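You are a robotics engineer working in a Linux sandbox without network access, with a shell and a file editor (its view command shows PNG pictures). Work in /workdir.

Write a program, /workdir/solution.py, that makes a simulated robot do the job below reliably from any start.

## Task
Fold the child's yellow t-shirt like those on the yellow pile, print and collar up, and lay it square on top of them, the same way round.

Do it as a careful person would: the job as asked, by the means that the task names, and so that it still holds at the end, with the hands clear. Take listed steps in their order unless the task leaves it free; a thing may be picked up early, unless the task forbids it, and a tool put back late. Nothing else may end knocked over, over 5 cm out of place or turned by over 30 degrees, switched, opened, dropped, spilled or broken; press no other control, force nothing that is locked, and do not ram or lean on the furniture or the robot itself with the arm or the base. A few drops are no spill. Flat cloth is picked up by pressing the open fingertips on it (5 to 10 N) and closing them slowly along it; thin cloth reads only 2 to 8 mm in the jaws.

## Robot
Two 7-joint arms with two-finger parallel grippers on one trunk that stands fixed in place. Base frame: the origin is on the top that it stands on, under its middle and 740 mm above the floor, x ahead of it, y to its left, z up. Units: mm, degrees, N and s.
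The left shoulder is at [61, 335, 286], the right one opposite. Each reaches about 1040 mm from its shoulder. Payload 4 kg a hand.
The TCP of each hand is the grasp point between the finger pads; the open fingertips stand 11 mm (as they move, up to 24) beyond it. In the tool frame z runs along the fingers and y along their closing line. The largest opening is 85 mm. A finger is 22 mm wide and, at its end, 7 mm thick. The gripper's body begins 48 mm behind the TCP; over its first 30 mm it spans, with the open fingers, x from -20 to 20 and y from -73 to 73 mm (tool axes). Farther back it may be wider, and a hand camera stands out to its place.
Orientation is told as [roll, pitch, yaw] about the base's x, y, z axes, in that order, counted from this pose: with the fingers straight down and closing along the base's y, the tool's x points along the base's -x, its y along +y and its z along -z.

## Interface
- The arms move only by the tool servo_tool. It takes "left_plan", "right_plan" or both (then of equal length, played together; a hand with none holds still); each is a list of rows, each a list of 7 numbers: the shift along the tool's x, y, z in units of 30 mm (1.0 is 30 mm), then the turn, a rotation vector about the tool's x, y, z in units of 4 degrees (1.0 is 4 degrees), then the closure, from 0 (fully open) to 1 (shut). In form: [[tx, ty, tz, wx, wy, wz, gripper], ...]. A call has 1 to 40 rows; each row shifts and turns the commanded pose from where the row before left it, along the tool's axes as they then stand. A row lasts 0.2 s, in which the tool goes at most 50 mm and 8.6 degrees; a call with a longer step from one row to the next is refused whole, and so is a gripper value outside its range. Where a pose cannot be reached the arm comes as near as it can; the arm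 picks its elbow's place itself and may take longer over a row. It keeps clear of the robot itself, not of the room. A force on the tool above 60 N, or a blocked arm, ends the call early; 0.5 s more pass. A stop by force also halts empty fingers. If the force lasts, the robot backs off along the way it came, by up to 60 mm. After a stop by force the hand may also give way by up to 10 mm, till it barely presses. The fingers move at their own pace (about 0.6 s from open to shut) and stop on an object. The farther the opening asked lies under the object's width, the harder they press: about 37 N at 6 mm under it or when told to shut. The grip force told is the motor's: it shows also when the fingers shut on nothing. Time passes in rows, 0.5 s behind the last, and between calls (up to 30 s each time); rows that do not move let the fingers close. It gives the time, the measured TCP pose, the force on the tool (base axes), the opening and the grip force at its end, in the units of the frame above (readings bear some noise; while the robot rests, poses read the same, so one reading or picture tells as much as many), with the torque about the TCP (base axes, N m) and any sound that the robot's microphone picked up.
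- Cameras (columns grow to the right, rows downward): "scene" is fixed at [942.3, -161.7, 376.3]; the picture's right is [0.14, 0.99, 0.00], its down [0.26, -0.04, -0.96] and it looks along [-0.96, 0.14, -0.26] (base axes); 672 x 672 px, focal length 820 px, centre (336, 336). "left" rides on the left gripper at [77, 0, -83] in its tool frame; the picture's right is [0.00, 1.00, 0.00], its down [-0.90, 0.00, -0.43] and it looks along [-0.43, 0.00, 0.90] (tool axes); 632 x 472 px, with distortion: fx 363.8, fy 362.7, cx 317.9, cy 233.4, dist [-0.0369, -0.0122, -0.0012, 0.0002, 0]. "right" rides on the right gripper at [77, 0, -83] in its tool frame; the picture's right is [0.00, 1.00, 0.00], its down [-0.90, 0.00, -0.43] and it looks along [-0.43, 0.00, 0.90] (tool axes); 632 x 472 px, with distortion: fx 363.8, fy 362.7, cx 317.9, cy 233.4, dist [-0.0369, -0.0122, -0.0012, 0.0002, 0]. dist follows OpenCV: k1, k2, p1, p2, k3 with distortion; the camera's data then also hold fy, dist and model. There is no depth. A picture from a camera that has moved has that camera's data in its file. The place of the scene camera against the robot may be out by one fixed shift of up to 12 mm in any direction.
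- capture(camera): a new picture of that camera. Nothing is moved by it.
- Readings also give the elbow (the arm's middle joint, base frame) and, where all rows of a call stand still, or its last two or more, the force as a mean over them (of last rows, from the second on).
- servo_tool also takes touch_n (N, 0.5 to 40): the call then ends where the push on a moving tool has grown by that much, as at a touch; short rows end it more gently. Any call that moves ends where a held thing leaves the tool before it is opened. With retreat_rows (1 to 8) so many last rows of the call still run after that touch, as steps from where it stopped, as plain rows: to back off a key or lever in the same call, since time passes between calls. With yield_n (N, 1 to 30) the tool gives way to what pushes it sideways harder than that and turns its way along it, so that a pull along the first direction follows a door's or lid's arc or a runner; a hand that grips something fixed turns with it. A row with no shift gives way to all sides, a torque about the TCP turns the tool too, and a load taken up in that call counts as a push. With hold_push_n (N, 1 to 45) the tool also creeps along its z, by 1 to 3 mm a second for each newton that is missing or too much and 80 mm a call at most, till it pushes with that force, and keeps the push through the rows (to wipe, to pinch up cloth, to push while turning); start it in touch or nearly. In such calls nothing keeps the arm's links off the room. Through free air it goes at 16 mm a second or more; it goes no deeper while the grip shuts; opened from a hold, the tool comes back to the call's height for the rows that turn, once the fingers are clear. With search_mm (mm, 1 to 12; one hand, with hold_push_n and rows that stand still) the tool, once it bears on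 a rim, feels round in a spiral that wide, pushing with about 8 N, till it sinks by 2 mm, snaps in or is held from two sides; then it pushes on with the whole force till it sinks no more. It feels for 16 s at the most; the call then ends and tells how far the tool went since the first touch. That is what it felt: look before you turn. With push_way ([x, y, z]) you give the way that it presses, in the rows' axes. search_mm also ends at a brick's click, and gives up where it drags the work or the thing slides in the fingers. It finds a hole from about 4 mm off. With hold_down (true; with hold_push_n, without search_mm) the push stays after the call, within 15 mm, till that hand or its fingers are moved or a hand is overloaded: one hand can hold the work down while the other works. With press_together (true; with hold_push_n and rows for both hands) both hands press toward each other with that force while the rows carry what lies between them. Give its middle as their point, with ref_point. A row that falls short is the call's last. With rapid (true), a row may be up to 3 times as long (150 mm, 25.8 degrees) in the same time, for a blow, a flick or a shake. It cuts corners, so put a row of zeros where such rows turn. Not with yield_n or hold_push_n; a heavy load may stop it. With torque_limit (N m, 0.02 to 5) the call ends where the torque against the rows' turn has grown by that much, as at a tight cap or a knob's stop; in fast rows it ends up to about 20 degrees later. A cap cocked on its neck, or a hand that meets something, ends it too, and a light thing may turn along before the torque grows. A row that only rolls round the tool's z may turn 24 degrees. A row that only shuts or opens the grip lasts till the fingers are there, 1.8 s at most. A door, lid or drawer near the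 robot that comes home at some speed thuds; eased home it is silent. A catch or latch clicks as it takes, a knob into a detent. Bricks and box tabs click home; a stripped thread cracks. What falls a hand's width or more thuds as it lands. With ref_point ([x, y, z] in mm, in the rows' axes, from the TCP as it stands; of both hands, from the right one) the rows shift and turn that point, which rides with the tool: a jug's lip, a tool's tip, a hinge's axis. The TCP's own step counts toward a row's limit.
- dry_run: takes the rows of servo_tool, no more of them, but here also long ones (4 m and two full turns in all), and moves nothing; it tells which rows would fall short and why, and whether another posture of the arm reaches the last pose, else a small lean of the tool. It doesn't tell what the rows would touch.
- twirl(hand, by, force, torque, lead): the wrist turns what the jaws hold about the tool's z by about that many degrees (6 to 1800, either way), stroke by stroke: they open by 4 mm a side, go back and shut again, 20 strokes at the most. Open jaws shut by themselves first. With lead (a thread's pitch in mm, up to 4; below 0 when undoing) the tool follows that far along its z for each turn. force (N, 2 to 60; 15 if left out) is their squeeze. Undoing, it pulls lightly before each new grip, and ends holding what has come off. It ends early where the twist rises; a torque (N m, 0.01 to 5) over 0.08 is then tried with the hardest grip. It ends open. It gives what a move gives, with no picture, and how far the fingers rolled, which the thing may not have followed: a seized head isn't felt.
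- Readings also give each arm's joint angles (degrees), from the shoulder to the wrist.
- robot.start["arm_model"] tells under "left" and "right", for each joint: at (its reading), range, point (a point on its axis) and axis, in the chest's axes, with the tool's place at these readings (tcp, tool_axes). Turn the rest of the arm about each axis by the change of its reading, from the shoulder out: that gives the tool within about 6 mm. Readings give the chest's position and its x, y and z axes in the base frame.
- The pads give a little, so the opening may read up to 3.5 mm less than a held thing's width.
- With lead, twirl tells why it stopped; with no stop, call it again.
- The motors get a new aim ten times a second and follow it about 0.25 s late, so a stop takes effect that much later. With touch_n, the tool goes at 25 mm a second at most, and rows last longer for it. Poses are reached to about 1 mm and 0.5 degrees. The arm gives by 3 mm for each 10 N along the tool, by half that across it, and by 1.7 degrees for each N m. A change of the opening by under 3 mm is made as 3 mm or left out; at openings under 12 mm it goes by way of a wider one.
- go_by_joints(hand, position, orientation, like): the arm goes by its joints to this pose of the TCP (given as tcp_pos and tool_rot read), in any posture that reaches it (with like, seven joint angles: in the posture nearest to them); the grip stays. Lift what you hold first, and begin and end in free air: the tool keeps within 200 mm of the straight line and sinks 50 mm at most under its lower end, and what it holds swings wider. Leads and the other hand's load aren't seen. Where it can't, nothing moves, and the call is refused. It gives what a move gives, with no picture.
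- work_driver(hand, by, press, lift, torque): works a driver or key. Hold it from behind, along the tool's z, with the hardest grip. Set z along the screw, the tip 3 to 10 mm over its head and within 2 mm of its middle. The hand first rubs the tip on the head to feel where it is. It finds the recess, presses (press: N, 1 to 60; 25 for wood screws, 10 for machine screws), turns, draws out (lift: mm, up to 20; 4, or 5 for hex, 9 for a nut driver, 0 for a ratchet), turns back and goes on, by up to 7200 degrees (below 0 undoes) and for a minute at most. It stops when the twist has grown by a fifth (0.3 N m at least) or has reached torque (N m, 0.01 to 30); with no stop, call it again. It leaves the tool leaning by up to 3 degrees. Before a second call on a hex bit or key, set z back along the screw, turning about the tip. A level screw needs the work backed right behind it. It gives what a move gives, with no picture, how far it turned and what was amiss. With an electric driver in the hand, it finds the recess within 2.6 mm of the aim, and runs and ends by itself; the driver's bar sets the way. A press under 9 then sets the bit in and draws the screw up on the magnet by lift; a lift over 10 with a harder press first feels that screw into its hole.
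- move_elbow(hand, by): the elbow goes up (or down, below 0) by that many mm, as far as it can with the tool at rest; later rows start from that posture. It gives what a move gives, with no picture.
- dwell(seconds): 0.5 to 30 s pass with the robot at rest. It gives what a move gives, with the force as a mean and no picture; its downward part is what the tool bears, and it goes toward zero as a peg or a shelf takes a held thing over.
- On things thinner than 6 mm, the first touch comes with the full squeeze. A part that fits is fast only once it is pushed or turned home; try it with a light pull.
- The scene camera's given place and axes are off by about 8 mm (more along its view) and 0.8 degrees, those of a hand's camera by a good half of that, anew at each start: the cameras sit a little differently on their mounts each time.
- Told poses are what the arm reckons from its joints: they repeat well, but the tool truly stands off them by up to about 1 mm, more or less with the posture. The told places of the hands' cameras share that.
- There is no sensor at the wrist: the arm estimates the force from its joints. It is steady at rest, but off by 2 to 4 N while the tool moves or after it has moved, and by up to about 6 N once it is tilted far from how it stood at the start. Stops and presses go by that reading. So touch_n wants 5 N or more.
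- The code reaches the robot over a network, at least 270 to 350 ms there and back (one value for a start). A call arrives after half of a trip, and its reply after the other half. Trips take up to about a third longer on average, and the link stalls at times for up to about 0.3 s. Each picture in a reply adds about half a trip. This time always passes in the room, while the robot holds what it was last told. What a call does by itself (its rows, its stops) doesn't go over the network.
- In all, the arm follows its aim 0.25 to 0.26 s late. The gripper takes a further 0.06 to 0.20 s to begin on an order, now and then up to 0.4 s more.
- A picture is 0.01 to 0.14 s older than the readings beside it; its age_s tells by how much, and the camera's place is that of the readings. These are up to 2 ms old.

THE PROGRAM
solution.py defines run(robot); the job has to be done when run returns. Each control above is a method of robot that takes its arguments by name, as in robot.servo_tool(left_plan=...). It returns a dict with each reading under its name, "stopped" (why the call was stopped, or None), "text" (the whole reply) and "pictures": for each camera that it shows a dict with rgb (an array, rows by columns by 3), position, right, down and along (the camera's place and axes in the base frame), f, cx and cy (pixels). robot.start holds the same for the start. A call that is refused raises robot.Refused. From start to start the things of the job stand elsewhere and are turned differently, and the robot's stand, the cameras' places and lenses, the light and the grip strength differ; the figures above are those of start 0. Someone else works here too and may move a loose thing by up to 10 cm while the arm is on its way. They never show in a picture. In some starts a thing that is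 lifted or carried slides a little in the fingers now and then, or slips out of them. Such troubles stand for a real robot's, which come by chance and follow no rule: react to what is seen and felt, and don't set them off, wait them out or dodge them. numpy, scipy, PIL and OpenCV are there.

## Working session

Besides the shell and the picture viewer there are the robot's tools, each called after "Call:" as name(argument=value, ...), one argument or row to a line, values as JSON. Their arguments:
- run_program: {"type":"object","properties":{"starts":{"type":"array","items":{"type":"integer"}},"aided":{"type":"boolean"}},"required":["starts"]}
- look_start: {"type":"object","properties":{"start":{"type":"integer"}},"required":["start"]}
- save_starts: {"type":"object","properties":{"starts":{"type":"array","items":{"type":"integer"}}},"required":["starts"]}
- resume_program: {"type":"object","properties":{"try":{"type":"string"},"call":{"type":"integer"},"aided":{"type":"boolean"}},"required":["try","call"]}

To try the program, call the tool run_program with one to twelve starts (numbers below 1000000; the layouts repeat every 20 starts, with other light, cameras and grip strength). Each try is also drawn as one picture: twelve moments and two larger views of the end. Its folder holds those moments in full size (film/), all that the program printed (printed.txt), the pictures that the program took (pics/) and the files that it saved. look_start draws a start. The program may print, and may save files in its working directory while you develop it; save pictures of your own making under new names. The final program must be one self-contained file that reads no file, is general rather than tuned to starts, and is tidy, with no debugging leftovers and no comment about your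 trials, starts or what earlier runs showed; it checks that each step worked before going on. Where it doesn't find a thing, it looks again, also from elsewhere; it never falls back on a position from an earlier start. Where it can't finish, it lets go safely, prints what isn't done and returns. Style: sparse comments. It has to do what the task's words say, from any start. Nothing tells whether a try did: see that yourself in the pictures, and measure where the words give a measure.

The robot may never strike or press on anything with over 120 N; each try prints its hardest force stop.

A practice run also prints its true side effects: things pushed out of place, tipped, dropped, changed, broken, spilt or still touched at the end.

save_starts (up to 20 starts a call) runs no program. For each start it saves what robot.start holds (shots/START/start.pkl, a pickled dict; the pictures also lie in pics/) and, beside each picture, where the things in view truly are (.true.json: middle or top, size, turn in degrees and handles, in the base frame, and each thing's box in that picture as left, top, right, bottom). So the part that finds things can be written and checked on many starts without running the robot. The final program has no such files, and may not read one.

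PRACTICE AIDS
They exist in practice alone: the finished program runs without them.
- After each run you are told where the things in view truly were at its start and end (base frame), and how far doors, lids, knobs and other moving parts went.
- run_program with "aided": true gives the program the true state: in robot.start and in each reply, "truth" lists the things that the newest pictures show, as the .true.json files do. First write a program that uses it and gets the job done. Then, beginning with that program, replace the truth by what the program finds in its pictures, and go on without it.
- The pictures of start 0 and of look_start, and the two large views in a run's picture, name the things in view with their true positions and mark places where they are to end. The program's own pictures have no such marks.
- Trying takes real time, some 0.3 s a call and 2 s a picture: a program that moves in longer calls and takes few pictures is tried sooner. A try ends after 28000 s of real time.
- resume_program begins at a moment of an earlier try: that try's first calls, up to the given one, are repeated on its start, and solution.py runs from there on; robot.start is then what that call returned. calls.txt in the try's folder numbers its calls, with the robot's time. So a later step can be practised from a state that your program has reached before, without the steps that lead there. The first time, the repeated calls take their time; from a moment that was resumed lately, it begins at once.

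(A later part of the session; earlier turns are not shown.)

Call:
run_program(
  starts=[611007,722027,833001,944003,155004,266005,377006,488010,599011,610013,721014,832017],
  aided=false,
)

```text
start 611007: the program ran to its end; ended at 239 s after 94 calls; force stops 0; side effects: none; picture: runs/021_start611007/film.png
truly, at the start (base frame, mm): yellow t-shirt middle [340.0, 2.0, 2.0], its own corners (two of the hem, then the upper outer ends) [[546.0, 151.0, 2.0], [544.0, -150.0, 3.0], [237.0, -227.0, 3.0], [241.0, 233.0, 3.0]], the middle of its top edge [160.0, 4.0, 2.0], 100% lying open; folded yellow t-shirt middle [416.0, 368.0, 30.0], turned 99.0 degrees; folded yellow t-shirt middle [423.0, 364.0, 10.0], turned 97.0 degrees
truly, at the end (base frame, mm): yellow t-shirt middle [428.0, 370.0, 51.0], its own corners (two of the hem, then the upper outer ends) [[347.0, 327.0, 50.0], [343.0, 392.0, 50.0], [400.0, 326.0, 58.0], [381.0, 410.0, 50.0]], the middle of its top edge [325.0, 353.0, 42.0], 29% lying open; folded yellow t-shirt middle [417.0, 368.0, 30.0], turned 99.0 degrees; folded yellow t-shirt middle [423.0, 364.0, 10.0], turned 97.0 degrees; indigo packet middle [315.0, -460.0, 11.0], turned 98.0 degrees; brown mailer right inner wall middle [388.0, -573.0, 2.0], turned to 0.0 degrees (shut 90.0, open 0.0); brown mailer right wall top middle [388.0, -608.0, 2.0], turned to 0.0 degrees (shut 90.0, open 0.0); brown mailer right outer wall middle [388.0, -644.0, 2.0], turned to -0.0 degrees (shut 90.0, open 0.0); brown mailer right front ear middle [476.0, -655.0, 2.0], turned to -0.0 degrees (shut 90.0, open 0.0); brown mailer right back ear middle [300.0, -655.0, 2.0], turned to 0.0 degrees (shut 90.0, open 0.0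)
truly, parts that move: brown mailer right inner wall turns from 90 (shut) to 0 (open) degrees: 0 at the start, 0 to 0 on the way, 0 at the end; brown mailer right wall top turns from 90 (shut) to 0 (open) degrees: 0 at the start, 0 to 0 on the way, 0 at the end; brown mailer right outer wall turns from 90 (shut) to 0 (open) degrees: -0 at the start, -0 to -0 on the way, -0 at the end; brown mailer right front ear turns from 90 (shut) to 0 (open) degrees: -0 at the start, -0 to -0 on the way, -0 at the end; brown mailer right back ear turns from 90 (shut) to 0 (open) degrees: 0 at the start, 0 to 0 on the way, 0 at the end
The shirt lies folded on the pile.

start 722027: the program ran to its end; ended at 229 s after 94 calls; force stops 0; side effects: none; picture: runs/021_start722027/film.png
truly, at the start (base frame, mm): yellow t-shirt middle [340.0, 2.0, 2.0], its own corners (two of the hem, then the upper outer ends) [[546.0, 151.0, 2.0], [544.0, -150.0, 3.0], [237.0, -227.0, 3.0], [241.0, 233.0, 3.0]], the middle of its top edge [160.0, 4.0, 2.0], 100% lying open; folded yellow t-shirt middle [416.0, 368.0, 30.0], turned 99.0 degrees; folded yellow t-shirt middle [423.0, 364.0, 10.0], turned 97.0 degrees
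truly, at the end (base frame, mm): yellow t-shirt middle [421.0, 373.0, 51.0], its own corners (two of the hem, then the upper outer ends) [[340.0, 328.0, 49.0], [341.0, 404.0, 50.0], [382.0, 330.0, 56.0], [371.0, 402.0, 50.0]], the middle of its top edge [319.0, 364.0, 42.0], 29% lying open; folded yellow t-shirt middle [417.0, 368.0, 30.0], turned 99.0 degrees; folded yellow t-shirt middle [423.0, 364.0, 10.0], turned 97.0 degrees; indigo packet middle [315.0, -460.0, 11.0], turned 98.0 degrees; brown mailer right inner wall middle [388.0, -573.0, 2.0], turned to 0.0 degrees (shut 90.0, open 0.0); brown mailer right wall top middle [388.0, -608.0, 2.0], turned to 0.0 degrees (shut 90.0, open 0.0); brown mailer right outer wall middle [388.0, -644.0, 2.0], turned to -0.0 degrees (shut 90.0, open 0.0); brown mailer right front ear middle [476.0, -655.0, 2.0], turned to -0.0 degrees (shut 90.0, open 0.0); brown mailer right back ear middle [300.0, -655.0, 2.0], turned to 0.0 degrees (shut 90.0, open 0.0)
truly, parts that move: brown mailer right inner wall turns from 90 (shut) to 0 (open) degrees: 0 at the start, 0 to 0 on the way, 0 at the end; brown mailer right wall top turns from 90 (shut) to 0 (open) degrees: 0 at the start, 0 to 0 on the way, 0 at the end; brown mailer right outer wall turns from 90 (shut) to 0 (open) degrees: -0 at the start, -0 to -0 on the way, -0 at the end; brown mailer right front ear turns from 90 (shut) to 0 (open) degrees: -0 at the start, -0 to -0 on the way, -0 at the end; brown mailer right back ear turns from 90 (shut) to 0 (open) degrees: 0 at the start, 0 to 0 on the way, 0 at the end
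The shirt lies folded on the pile.

start 833001: the program ran to its end; ended at 216 s after 86 calls; force stops 0; side effects: none; picture: runs/021_start833001/film.png
truly, at the start (base frame, mm): yellow t-shirt middle [315.0, -4.0, 2.0], its own corners (two of the hem, then the upper outer ends) [[518.0, 150.0, 2.0], [523.0, -151.0, 3.0], [218.0, -236.0, 3.0], [210.0, 224.0, 3.0]], the middle of its top edge [135.0, -7.0, 2.0], 100% lying open; folded yellow t-shirt middle [305.0, 425.0, 30.0], turned 76.0 degrees; folded yellow t-shirt middle [310.0, 418.0, 10.0], turned 73.0 degrees
truly, at the end (base frame, mm): yellow t-shirt middle [314.0, 426.0, 52.0], its own corners (two of the hem, then the upper outer ends) [[230.0, 416.0, 48.0], [251.0, 490.0, 48.0], [253.0, 407.0, 57.0], [283.0, 465.0, 51.0]], the middle of its top edge [214.0, 457.0, 42.0], 30% lying open; folded yellow t-shirt middle [306.0, 425.0, 30.0], turned 76.0 degrees; folded yellow t-shirt middle [310.0, 418.0, 10.0], turned 73.0 degrees; indigo packet middle [315.0, -460.0, 11.0], turned 98.0 degrees; brown mailer right inner wall middle [388.0, -573.0, 2.0], turned to 0.0 degrees (shut 90.0, open 0.0); brown mailer right wall top middle [388.0, -608.0, 2.0], turned to 0.0 degrees (shut 90.0, open 0.0); brown mailer right outer wall middle [388.0, -644.0, 2.0], turned to -0.0 degrees (shut 90.0, open 0.0); brown mailer right front ear middle [476.0, -655.0, 2.0], turned to -0.0 degrees (shut 90.0, open 0.0); brown mailer right back ear middle [300.0, -655.0, 2.0], turned to 0.0 degrees (shut 90.0, open 0.0)
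truly, parts that move: brown mailer right inner wall turns from 90 (shut) to 0 (open) degrees: 0 at the start, 0 to 0 on the way, 0 at the end; brown mailer right wall top turns from 90 (shut) to 0 (open) degrees: 0 at the start, 0 to 0 on the way, 0 at the end; brown mailer right outer wall turns from 90 (shut) to 0 (open) degrees: -0 at the start, -0 to -0 on the way, -0 at the end; brown mailer right front ear turns from 90 (shut) to 0 (open) degrees: -0 at the start, -0 to -0 on the way, -0 at the end; brown mailer right back ear turns from 90 (shut) to 0 (open) degrees: 0 at the start, 0 to 0 on the way, 0 at the end
The shirt lies folded on the pile.

start 944003: the program ran to its end; ended at 199 s after 83 calls; force stops 0; side effects: none; picture: runs/021_start944003/film.png
truly, at the start (base frame, mm): yellow t-shirt middle [255.0, 10.0, 2.0], its own corners (two of the hem, then the upper outer ends) [[460.0, 161.0, 2.0], [460.0, -141.0, 3.0], [154.0, -220.0, 3.0], [154.0, 240.0, 3.0]], the middle of its top edge [75.0, 10.0, 2.0], 100% lying open; folded yellow t-shirt middle [282.0, 363.0, 30.0], turned 103.0 degrees; folded yellow t-shirt middle [289.0, 359.0, 10.0], turned 100.0 degrees
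truly, at the end (base frame, mm): yellow t-shirt middle [287.0, 367.0, 51.0], its own corners (two of the hem, then the upper outer ends) [[219.0, 311.0, 49.0], [207.0, 384.0, 49.0], [243.0, 321.0, 56.0], [235.0, 395.0, 50.0]], the middle of its top edge [182.0, 347.0, 41.0], 30% lying open; folded yellow t-shirt middle [282.0, 363.0, 30.0], turned 103.0 degrees; folded yellow t-shirt middle [289.0, 359.0, 10.0], turned 100.0 degrees; indigo packet middle [265.0, -510.0, 11.0], turned 98.0 degrees; brown mailer right inner wall middle [338.0, -623.0, 2.0], turned to 0.0 degrees (shut 90.0, open 0.0); brown mailer right wall top middle [338.0, -658.0, 2.0], turned to 0.0 degrees (shut 90.0, open 0.0); brown mailer right front ear middle [426.0, -705.0, 2.0], turned to -0.0 degrees (shut 90.0, open 0.0); brown mailer right outer wall middle [338.0, -694.0, 2.0], turned to -0.0 degrees (shut 90.0, open 0.0)
truly, parts that move: brown mailer right inner wall turns from 90 (shut) to 0 (open) degrees: 0 at the start, 0 to 0 on the way, 0 at the end; brown mailer right wall top turns from 90 (shut) to 0 (open) degrees: 0 at the start, 0 to 0 on the way, 0 at the end; brown mailer right front ear turns from 90 (shut) to 0 (open) degrees: -0 at the start, -0 to -0 on the way, -0 at the end; brown mailer right outer wall turns from 90 (shut) to 0 (open) degrees: -0 at the start, -0 to -0 on the way, -0 at the end
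The shirt lies folded on the pile.

start 155004: the program ran to its end; ended at 202 s after 83 calls; force stops 0; side effects: none; picture: runs/021_start155004/film.png
truly, at the start (base frame, mm): yellow t-shirt middle [255.0, 10.0, 2.0], its own corners (two of the hem, then the upper outer ends) [[460.0, 161.0, 2.0], [460.0, -141.0, 3.0], [154.0, -220.0, 3.0], [154.0, 240.0, 3.0]], the middle of its top edge [75.0, 10.0, 2.0], 100% lying open; folded yellow t-shirt middle [361.0, 334.0, 30.0], turned 98.0 degrees; folded yellow t-shirt middle [368.0, 329.0, 10.0], turned 96.0 degrees
truly, at the end (base frame, mm): yellow t-shirt middle [374.0, 340.0, 53.0], its own corners (two of the hem, then the upper outer ends) [[292.0, 303.0, 51.0], [290.0, 362.0, 48.0], [347.0, 301.0, 57.0], [332.0, 372.0, 58.0]], the middle of its top edge [271.0, 333.0, 42.0], 28% lying open; folded yellow t-shirt middle [362.0, 334.0, 30.0], turned 98.0 degrees; folded yellow t-shirt middle [368.0, 329.0, 10.0], turned 96.0 degrees; indigo packet middle [265.0, -510.0, 11.0], turned 98.0 degrees; brown mailer right inner wall middle [338.0, -623.0, 2.0], turned to 0.0 degrees (shut 90.0, open 0.0); brown mailer right wall top middle [338.0, -658.0, 2.0], turned to 0.0 degrees (shut 90.0, open 0.0); brown mailer right front ear middle [426.0, -705.0, 2.0], turned to -0.0 degrees (shut 90.0, open 0.0); brown mailer right outer wall middle [338.0, -694.0, 2.0], turned to -0.0 degrees (shut 90.0, open 0.0)
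truly, parts that move: brown mailer right inner wall turns from 90 (shut) to 0 (open) degrees: 0 at the start, 0 to 0 on the way, 0 at the end; brown mailer right front ear turns from 90 (shut) to 0 (open) degrees: -0 at the start, -0 to -0 on the way, -0 at the end; brown mailer right outer wall turns from 90 (shut) to 0 (open) degrees: -0 at the start, -0 to -0 on the way, -0 at the end; brown mailer right wall top turns from 90 (shut) to 0 (open) degrees: 0 at the start, 0 to 0 on the way, 0 at the end
The shirt lies folded on the pile.

start 266005: the program ran to its end; ended at 205 s after 83 calls; force stops 0; side effects: none; picture: runs/021_start266005/film.png
truly, at the start (base frame, mm): yellow t-shirt middle [255.0, 10.0, 2.0], its own corners (two of the hem, then the upper outer ends) [[460.0, 161.0, 2.0], [460.0, -141.0, 3.0], [154.0, -220.0, 3.0], [154.0, 240.0, 3.0]], the middle of its top edge [75.0, 10.0, 2.0], 100% lying open; folded yellow t-shirt middle [283.0, 353.0, 30.0], turned 100.0 degrees; folded yellow t-shirt middle [290.0, 349.0, 10.0], turned 97.0 degrees
truly, at the end (base frame, mm): yellow t-shirt middle [288.0, 355.0, 52.0], its own corners (two of the hem, then the upper outer ends) [[217.0, 309.0, 49.0], [203.0, 380.0, 48.0], [236.0, 318.0, 55.0], [243.0, 391.0, 50.0]], the middle of its top edge [185.0, 337.0, 42.0], 30% lying open; folded yellow t-shirt middle [283.0, 353.0, 30.0], turned 100.0 degrees; folded yellow t-shirt middle [290.0, 349.0, 10.0], turned 97.0 degrees; indigo packet middle [265.0, -510.0, 11.0], turned 98.0 degrees; brown mailer right inner wall middle [338.0, -623.0, 2.0], turned to 0.0 degrees (shut 90.0, open 0.0); brown mailer right wall top middle [338.0, -658.0, 2.0], turned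 to 0.0 degrees (shut 90.0, open 0.0); brown mailer right front ear middle [426.0, -705.0, 2.0], turned to -0.0 degrees (shut 90.0, open 0.0); brown mailer right outer wall middle [338.0, -694.0, 2.0], turned to -0.0 degrees (shut 90.0, open 0.0)
truly, parts that move: brown mailer right inner wall turns from 90 (shut) to 0 (open) degrees: 0 at the start, 0 to 0 on the way, 0 at the end; brown mailer right wall top turns from 90 (shut) to 0 (open) degrees: 0 at the start, 0 to 0 on the way, 0 at the end; brown mailer right front ear turns from 90 (shut) to 0 (open) degrees: -0 at the start, -0 to -0 on the way, -0 at the end; brown mailer right outer wall turns from 90 (shut) to 0 (open) degrees: -0 at the start, -0 to -0 on the way, -0 at the end
The shirt lies folded on the pile.

start 377006: the program ran to its end; ended at 213 s after 85 calls; force stops 0; side effects: none; picture: runs/021_start377006/film.png
truly, at the start (base frame, mm): yellow t-shirt middle [319.0, -50.0, 2.0], its own corners (two of the hem, then the upper outer ends) [[534.0, 87.0, 2.0], [513.0, -214.0, 3.0], [203.0, -272.0, 3.0], [234.0, 187.0, 3.0]], the middle of its top edge [140.0, -37.0, 2.0], 100% lying open; folded yellow t-shirt middle [394.0, 356.0, 30.0], turned 68.0 degrees; folded yellow t-shirt middle [398.0, 349.0, 10.0], turned 66.0 degrees
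truly, at the end (base frame, mm): yellow t-shirt middle [405.0, 352.0, 52.0], its own corners (two of the hem, then the upper outer ends) [[307.0, 339.0, 45.0], [355.0, 409.0, 49.0], [352.0, 333.0, 58.0], [378.0, 411.0, 54.0]], the middle of its top edge [303.0, 390.0, 42.0], 30% lying open; indigo packet middle [315.0, -510.0, 11.0], turned 98.0 degrees; brown mailer right inner wall middle [388.0, -623.0, 2.0], turned to 0.0 degrees (shut 90.0, open 0.0); brown mailer right wall top middle [388.0, -658.0, 2.0], turned to 0.0 degrees (shut 90.0, open 0.0); brown mailer right outer wall middle [388.0, -694.0, 2.0], turned to -0.0 degrees (shut 90.0, open 0.0); brown mailer right front ear middle [476.0, -705.0, 2.0], turned to -0.0 degrees (shut 90.0, open 0.0); brown mailer right back ear middle [300.0, -705.0, 2.0], turned to 0.0 degrees (shut 90.0, open 0.0)
truly, parts that move: brown mailer right inner wall turns from 90 (shut) to 0 (open) degrees: 0 at the start, 0 to 0 on the way, 0 at the end; brown mailer right wall top turns from 90 (shut) to 0 (open) degrees: 0 at the start, 0 to 0 on the way, 0 at the end; brown mailer right outer wall turns from 90 (shut) to 0 (open) degrees: -0 at the start, -0 to -0 on the way, -0 at the end; brown mailer right front ear turns from 90 (shut) to 0 (open) degrees: -0 at the start, -0 to -0 on the way, -0 at the end; brown mailer right back ear turns from 90 (shut) to 0 (open) degrees: 0 at the start, 0 to 0 on the way, 0 at the end
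The shirt lies folded on the pile.

start 488010: the program ran to its end; ended at 211 s after 86 calls; force stops 0; side effects: none; picture: runs/021_start488010/film.png
truly, at the start (base frame, mm): yellow t-shirt middle [255.0, 60.0, 2.0], its own corners (two of the hem, then the upper outer ends) [[460.0, 211.0, 2.0], [460.0, -91.0, 3.0], [154.0, -170.0, 3.0], [154.0, 290.0, 3.0]], the middle of its top edge [75.0, 60.0, 2.0], 100% lying open; folded yellow t-shirt middle [304.0, 421.0, 30.0], turned 74.0 degrees; folded yellow t-shirt middle [308.0, 414.0, 10.0], turned 71.0 degrees
truly, at the end (base frame, mm): yellow t-shirt middle [310.0, 420.0, 51.0], its own corners (two of the hem, then the upper outer ends) [[211.0, 413.0, 46.0], [241.0, 485.0, 50.0], [260.0, 396.0, 56.0], [286.0, 467.0, 53.0]], the middle of its top edge [213.0, 449.0, 43.0], 30% lying open; folded yellow t-shirt middle [304.0, 421.0, 30.0], turned 74.0 degrees; folded yellow t-shirt middle [309.0, 414.0, 10.0], turned 71.0 degrees; indigo packet middle [265.0, -460.0, 11.0], turned 98.0 degrees; brown mailer right inner wall middle [338.0, -573.0, 2.0], turned to 0.0 degrees (shut 90.0, open 0.0); brown mailer right wall top middle [338.0, -608.0, 2.0], turned to 0.0 degrees (shut 90.0, open 0.0); brown mailer right front ear middle [426.0, -655.0, 2.0], turned to -0.0 degrees (shut 90.0, open 0.0); brown mailer right outer wall middle [338.0, -644.0, 2.0], turned to -0.0 degrees (shut 90.0, open 0.0); brown mailer right back ear middle [250.0, -655.0, 2.0], turned to 0.0 degrees (shut 90.0, open 0.0)
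truly, parts that move: brown mailer right inner wall turns from 90 (shut) to 0 (open) degrees: 0 at the start, 0 to 0 on the way, 0 at the end; brown mailer right wall top turns from 90 (shut) to 0 (open) degrees: 0 at the start, 0 to 0 on the way, 0 at the end; brown mailer right front ear turns from 90 (shut) to 0 (open) degrees: -0 at the start, -0 to -0 on the way, -0 at the end; brown mailer right outer wall turns from 90 (shut) to 0 (open) degrees: -0 at the start, -0 to -0 on the way, -0 at the end; brown mailer right back ear turns from 90 (shut) to 0 (open) degrees: 0 at the start, 0 to 0 on the way, 0 at the end
The shirt lies folded on the pile.

start 599011: the program ran to its end; ended at 224 s after 85 calls; force stops 0; side effects: none; picture: runs/021_start599011/film.png
truly, at the start (base frame, mm): yellow t-shirt middle [255.0, 110.0, 2.0], its own corners (two of the hem, then the upper outer ends) [[460.0, 261.0, 2.0], [460.0, -41.0, 3.0], [154.0, -120.0, 3.0], [154.0, 340.0, 3.0]], the middle of its top edge [75.0, 110.0, 2.0], 100% lying open; folded yellow t-shirt middle [351.0, 400.0, 30.0], turned 93.0 degrees; folded yellow t-shirt middle [357.0, 394.0, 10.0], turned 90.0 degrees
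truly, at the end (base frame, mm): yellow t-shirt middle [359.0, 395.0, 52.0], its own corners (two of the hem, then the upper outer ends) [[277.0, 354.0, 48.0], [281.0, 422.0, 48.0], [311.0, 361.0, 56.0], [313.0, 432.0, 55.0]], the middle of its top edge [260.0, 372.0, 42.0], 30% lying open; indigo packet middle [265.0, -410.0, 11.0], turned 98.0 degrees; brown mailer right inner wall middle [338.0, -523.0, 2.0], turned to 0.0 degrees (shut 90.0, open 0.0); brown mailer right wall top middle [338.0, -558.0, 2.0], turned to 0.0 degrees (shut 90.0, open 0.0); brown mailer right front ear middle [426.0, -605.0, 2.0], turned to -0.0 degrees (shut 90.0, open 0.0); brown mailer right outer wall middle [338.0, -594.0, 2.0], turned to -0.0 degrees (shut 90.0, open 0.0); brown mailer right back ear middle [250.0, -605.0, 2.0], turned to 0.0 degrees (shut 90.0, open 0.0); brown mailer front wall middle [427.0, -720.0, 2.0], turned to 0.0 degrees (shut 90.0, open 0.0); brown mailer middle [338.0, -720.0, 2.0], turned 90.0 degrees
truly, parts that move: brown mailer right inner wall turns from 90 (shut) to 0 (open) degrees: 0 at the start, 0 to 0 on the way, 0 at the end; brown mailer right wall top turns from 90 (shut) to 0 (open) degrees: 0 at the start, 0 to 0 on the way, 0 at the end; brown mailer right front ear turns from 90 (shut) to 0 (open) degrees: -0 at the start, -0 to -0 on the way, -0 at the end; brown mailer right outer wall turns from 90 (shut) to 0 (open) degrees: -0 at the start, -0 to -0 on the way, -0 at the end; brown mailer right back ear turns from 90 (shut) to 0 (open) degrees: 0 at the start, 0 to 0 on the way, 0 at the end; brown mailer front wall turns from 90 (shut) to 0 (open) degrees: 0 at the start, 0 to 0 on the way, 0 at the end
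The shirt lies folded on the pile.

start 610013: the program ran to its end; ended at 205 s after 83 calls; force stops 0; side effects: none; picture: runs/021_start610013/film.png
truly, at the start (base frame, mm): yellow t-shirt middle [305.0, 10.0, 2.0], its own corners (two of the hem, then the upper outer ends) [[510.0, 161.0, 2.0], [510.0, -141.0, 3.0], [204.0, -220.0, 3.0], [204.0, 240.0, 3.0]], the middle of its top edge [125.0, 10.0, 2.0], 100% lying open; folded yellow t-shirt middle [395.0, 359.0, 30.0], turned 73.0 degrees; folded yellow t-shirt middle [399.0, 352.0, 10.0], turned 71.0 degrees
truly, at the end (base frame, mm): yellow t-shirt middle [397.0, 360.0, 51.0], its own corners (two of the hem, then the upper outer ends) [[312.0, 345.0, 50.0], [336.0, 422.0, 50.0], [329.0, 355.0, 56.0], [366.0, 408.0, 56.0]], the middle of its top edge [312.0, 389.0, 28.0], 29% lying open; folded yellow t-shirt middle [411.0, 354.0, 30.0], turned 73.0 degrees; indigo packet middle [315.0, -510.0, 11.0], turned 98.0 degrees; brown mailer right inner wall middle [388.0, -623.0, 2.0], turned to 0.0 degrees (shut 90.0, open 0.0); brown mailer right wall top middle [388.0, -658.0, 2.0], turned to 0.0 degrees (shut 90.0, open 0.0); brown mailer right outer wall middle [388.0, -694.0, 2.0], turned to -0.0 degrees (shut 90.0, open 0.0); brown mailer right front ear middle [476.0, -705.0, 2.0], turned to -0.0 degrees (shut 90.0, open 0.0); brown mailer right back ear middle [300.0, -705.0, 2.0], turned to 0.0 degrees (shut 90.0, open 0.0)
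truly, parts that move: brown mailer right inner wall turns from 90 (shut) to 0 (open) degrees: 0 at the start, 0 to 0 on the way, 0 at the end; brown mailer right wall top turns from 90 (shut) to 0 (open) degrees: 0 at the start, 0 to 0 on the way, 0 at the end; brown mailer right outer wall turns from 90 (shut) to 0 (open) degrees: -0 at the start, -0 to -0 on the way, -0 at the end; brown mailer right front ear turns from 90 (shut) to 0 (open) degrees: -0 at the start, -0 to -0 on the way, -0 at the end; brown mailer right back ear turns from 90 (shut) to 0 (open) degrees: 0 at the start, 0 to 0 on the way, 0 at the end
The shirt lies folded on the pile.

start 721014: the program ran to its end; ended at 204 s after 83 calls; force stops 0; side effects: none; picture: runs/021_start721014/film.png
truly, at the start (base frame, mm): yellow t-shirt middle [305.0, 10.0, 2.0], its own corners (two of the hem, then the upper outer ends) [[510.0, 161.0, 2.0], [510.0, -141.0, 3.0], [204.0, -220.0, 3.0], [204.0, 240.0, 3.0]], the middle of its top edge [125.0, 10.0, 2.0], 100% lying open; folded yellow t-shirt middle [410.0, 355.0, 30.0], turned 104.0 degrees; folded yellow t-shirt middle [417.0, 351.0, 10.0], turned 101.0 degrees
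truly, at the end (base frame, mm): yellow t-shirt middle [417.0, 357.0, 52.0], its own corners (two of the hem, then the upper outer ends) [[345.0, 287.0, 46.0], [336.0, 374.0, 49.0], [379.0, 313.0, 55.0], [368.0, 380.0, 56.0]], the middle of its top edge [314.0, 335.0, 42.0], 30% lying open; folded yellow t-shirt middle [410.0, 355.0, 30.0], turned 104.0 degrees; folded yellow t-shirt middle [418.0, 351.0, 10.0], turned 101.0 degrees; indigo packet middle [315.0, -510.0, 11.0], turned 98.0 degrees; brown mailer right inner wall middle [388.0, -623.0, 2.0], turned to 0.0 degrees (shut 90.0, open 0.0); brown mailer right wall top middle [388.0, -658.0, 2.0], turned to 0.0 degrees (shut 90.0, open 0.0); brown mailer right outer wall middle [388.0, -694.0, 2.0], turned to -0.0 degrees (shut 90.0, open 0.0); brown mailer right front ear middle [476.0, -705.0, 2.0], turned to -0.0 degrees (shut 90.0, open 0.0); brown mailer right back ear middle [300.0, -705.0, 2.0], turned to 0.0 degrees (shut 90.0, open 0.0)
truly, parts that move: brown mailer right inner wall turns from 90 (shut) to 0 (open) degrees: 0 at the start, 0 to 0 on the way, 0 at the end; brown mailer right wall top turns from 90 (shut) to 0 (open) degrees: 0 at the start, 0 to 0 on the way, 0 at the end; brown mailer right outer wall turns from 90 (shut) to 0 (open) degrees: -0 at the start, -0 to -0 on the way, -0 at the end; brown mailer right front ear turns from 90 (shut) to 0 (open) degrees: -0 at the start, -0 to -0 on the way, -0 at the end; brown mailer right back ear turns from 90 (shut) to 0 (open) degrees: 0 at the start, 0 to 0 on the way, 0 at the end
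The shirt lies folded on the pile.

start 832017: the program ran to its end; ended at 203 s after 83 calls; force stops 0; side effects: none; picture: runs/021_start832017/film.png
truly, at the start (base frame, mm): yellow t-shirt middle [255.0, 10.0, 2.0], its own corners (two of the hem, then the upper outer ends) [[460.0, 161.0, 2.0], [460.0, -141.0, 3.0], [154.0, -220.0, 3.0], [154.0, 240.0, 3.0]], the middle of its top edge [75.0, 10.0, 2.0], 100% lying open; folded yellow t-shirt middle [364.0, 332.0, 30.0], turned 86.0 degrees; folded yellow t-shirt middle [369.0, 326.0, 10.0], turned 83.0 degrees
truly, at the end (base frame, mm): yellow t-shirt middle [372.0, 337.0, 52.0], its own corners (two of the hem, then the upper outer ends) [[290.0, 283.0, 47.0], [301.0, 368.0, 49.0], [321.0, 322.0, 52.0], [339.0, 387.0, 58.0]], the middle of its top edge [264.0, 349.0, 42.0], 31% lying open; folded yellow t-shirt middle [364.0, 332.0, 30.0], turned 86.0 degrees; folded yellow t-shirt middle [369.0, 326.0, 10.0], turned 83.0 degrees; indigo packet middle [265.0, -510.0, 11.0], turned 98.0 degrees; brown mailer right inner wall middle [338.0, -623.0, 2.0], turned to 0.0 degrees (shut 90.0, open 0.0); brown mailer right wall top middle [338.0, -658.0, 2.0], turned to 0.0 degrees (shut 90.0, open 0.0); brown mailer right front ear middle [426.0, -705.0, 2.0], turned to -0.0 degrees (shut 90.0, open 0.0); brown mailer right outer wall middle [338.0, -694.0, 2.0], turned to -0.0 degrees (shut 90.0, open 0.0)
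truly, parts that move: brown mailer right inner wall turns from 90 (shut) to 0 (open) degrees: 0 at the start, 0 to 0 on the way, 0 at the end; brown mailer right wall top turns from 90 (shut) to 0 (open) degrees: 0 at the start, 0 to 0 on the way, 0 at the end; brown mailer right front ear turns from 90 (shut) to 0 (open) degrees: -0 at the start, -0 to -0 on the way, -0 at the end; brown mailer right outer wall turns from 90 (shut) to 0 (open) degrees: -0 at the start, -0 to -0 on the way, -0 at the end
The shirt lies folded on the pile.
```

```bash
cd /workdir && cmp solution.py dev/main.py && python dev/edges2.py runs/021_* ; python dev/ends.py v/a.jpg 4 1.3 runs/021_*; ls runs | tail -15
```

```text
155004  collar   3.6 fold   6.4 left   4.7 right  -3.7 | length +10.0 width  +1.0 | out of own side:  3.0  3.0
266005  collar   6.6 fold   1.4 left   8.3 right  -0.3 | length  +8.0 width  +8.0 | out of own side:  8.0  4.0
377006  collar   3.2 fold   4.8 left  -3.1 right   0.1 | length  +8.0 width  -3.0 | out of own side:  6.0  6.0
488010  collar   4.3 fold  -0.3 left   4.8 right   0.2 | length  +4.0 width  +5.0 | out of own side:  6.0  4.0
599011  collar   8.5 fold   5.5 left  -2.9 right  14.9 | length +14.0 width +12.0 | out of own side:  2.0  8.0
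610013  collar  -3.3 fold   7.3 left   7.1 right  -3.1 | length  +4.0 width  +4.0 | out of own side:  8.0  3.0
611007  collar   4.3 fold   6.7 left   0.8 right   0.2 | length +11.0 width  +1.0 | out of own side:  5.0  2.0
721014  collar   0.7 fold  -0.7 left   3.1 right  -4.1 | length  +0.0 width  -1.0 | out of own side:  6.0  3.0
722027  collar   7.0 fold  -1.0 left   9.9 right  -6.9 | length  +6.0 width  +3.0 | out of own side:  9.0  1.0
832017  collar   6.6 fold   2.4 left   8.9 right   4.1 | length  +9.0 width +13.0 | out of own side:  4.0  9.0
833001  collar   5.5 fold   5.5 left  11.7 right  -3.7 | length +11.0 width  +8.0 | out of own side:  7.0  1.0
944003  collar   6.9 fold   0.1 left   5.9 right  -6.9 | length  +7.0 width  -1.0 | out of own side:  6.0  2.0
mean [ 4.5  3.2  4.9 -0.8  7.7  4.2  5.8  3.8]
min  [-3.3 -1.  -3.1 -6.9  0.  -3.   2.   1. ]
max  [ 8.5  7.3 11.7 14.9 14.  13.   9.   9. ]
020_start764012
020_start875016
020_start986017
021_start155004
021_start266005
021_start377006
021_start488010
021_start599011
021_start610013
021_start611007
021_start721014
021_start722027
021_start832017
021_start833001
021_start944003
```

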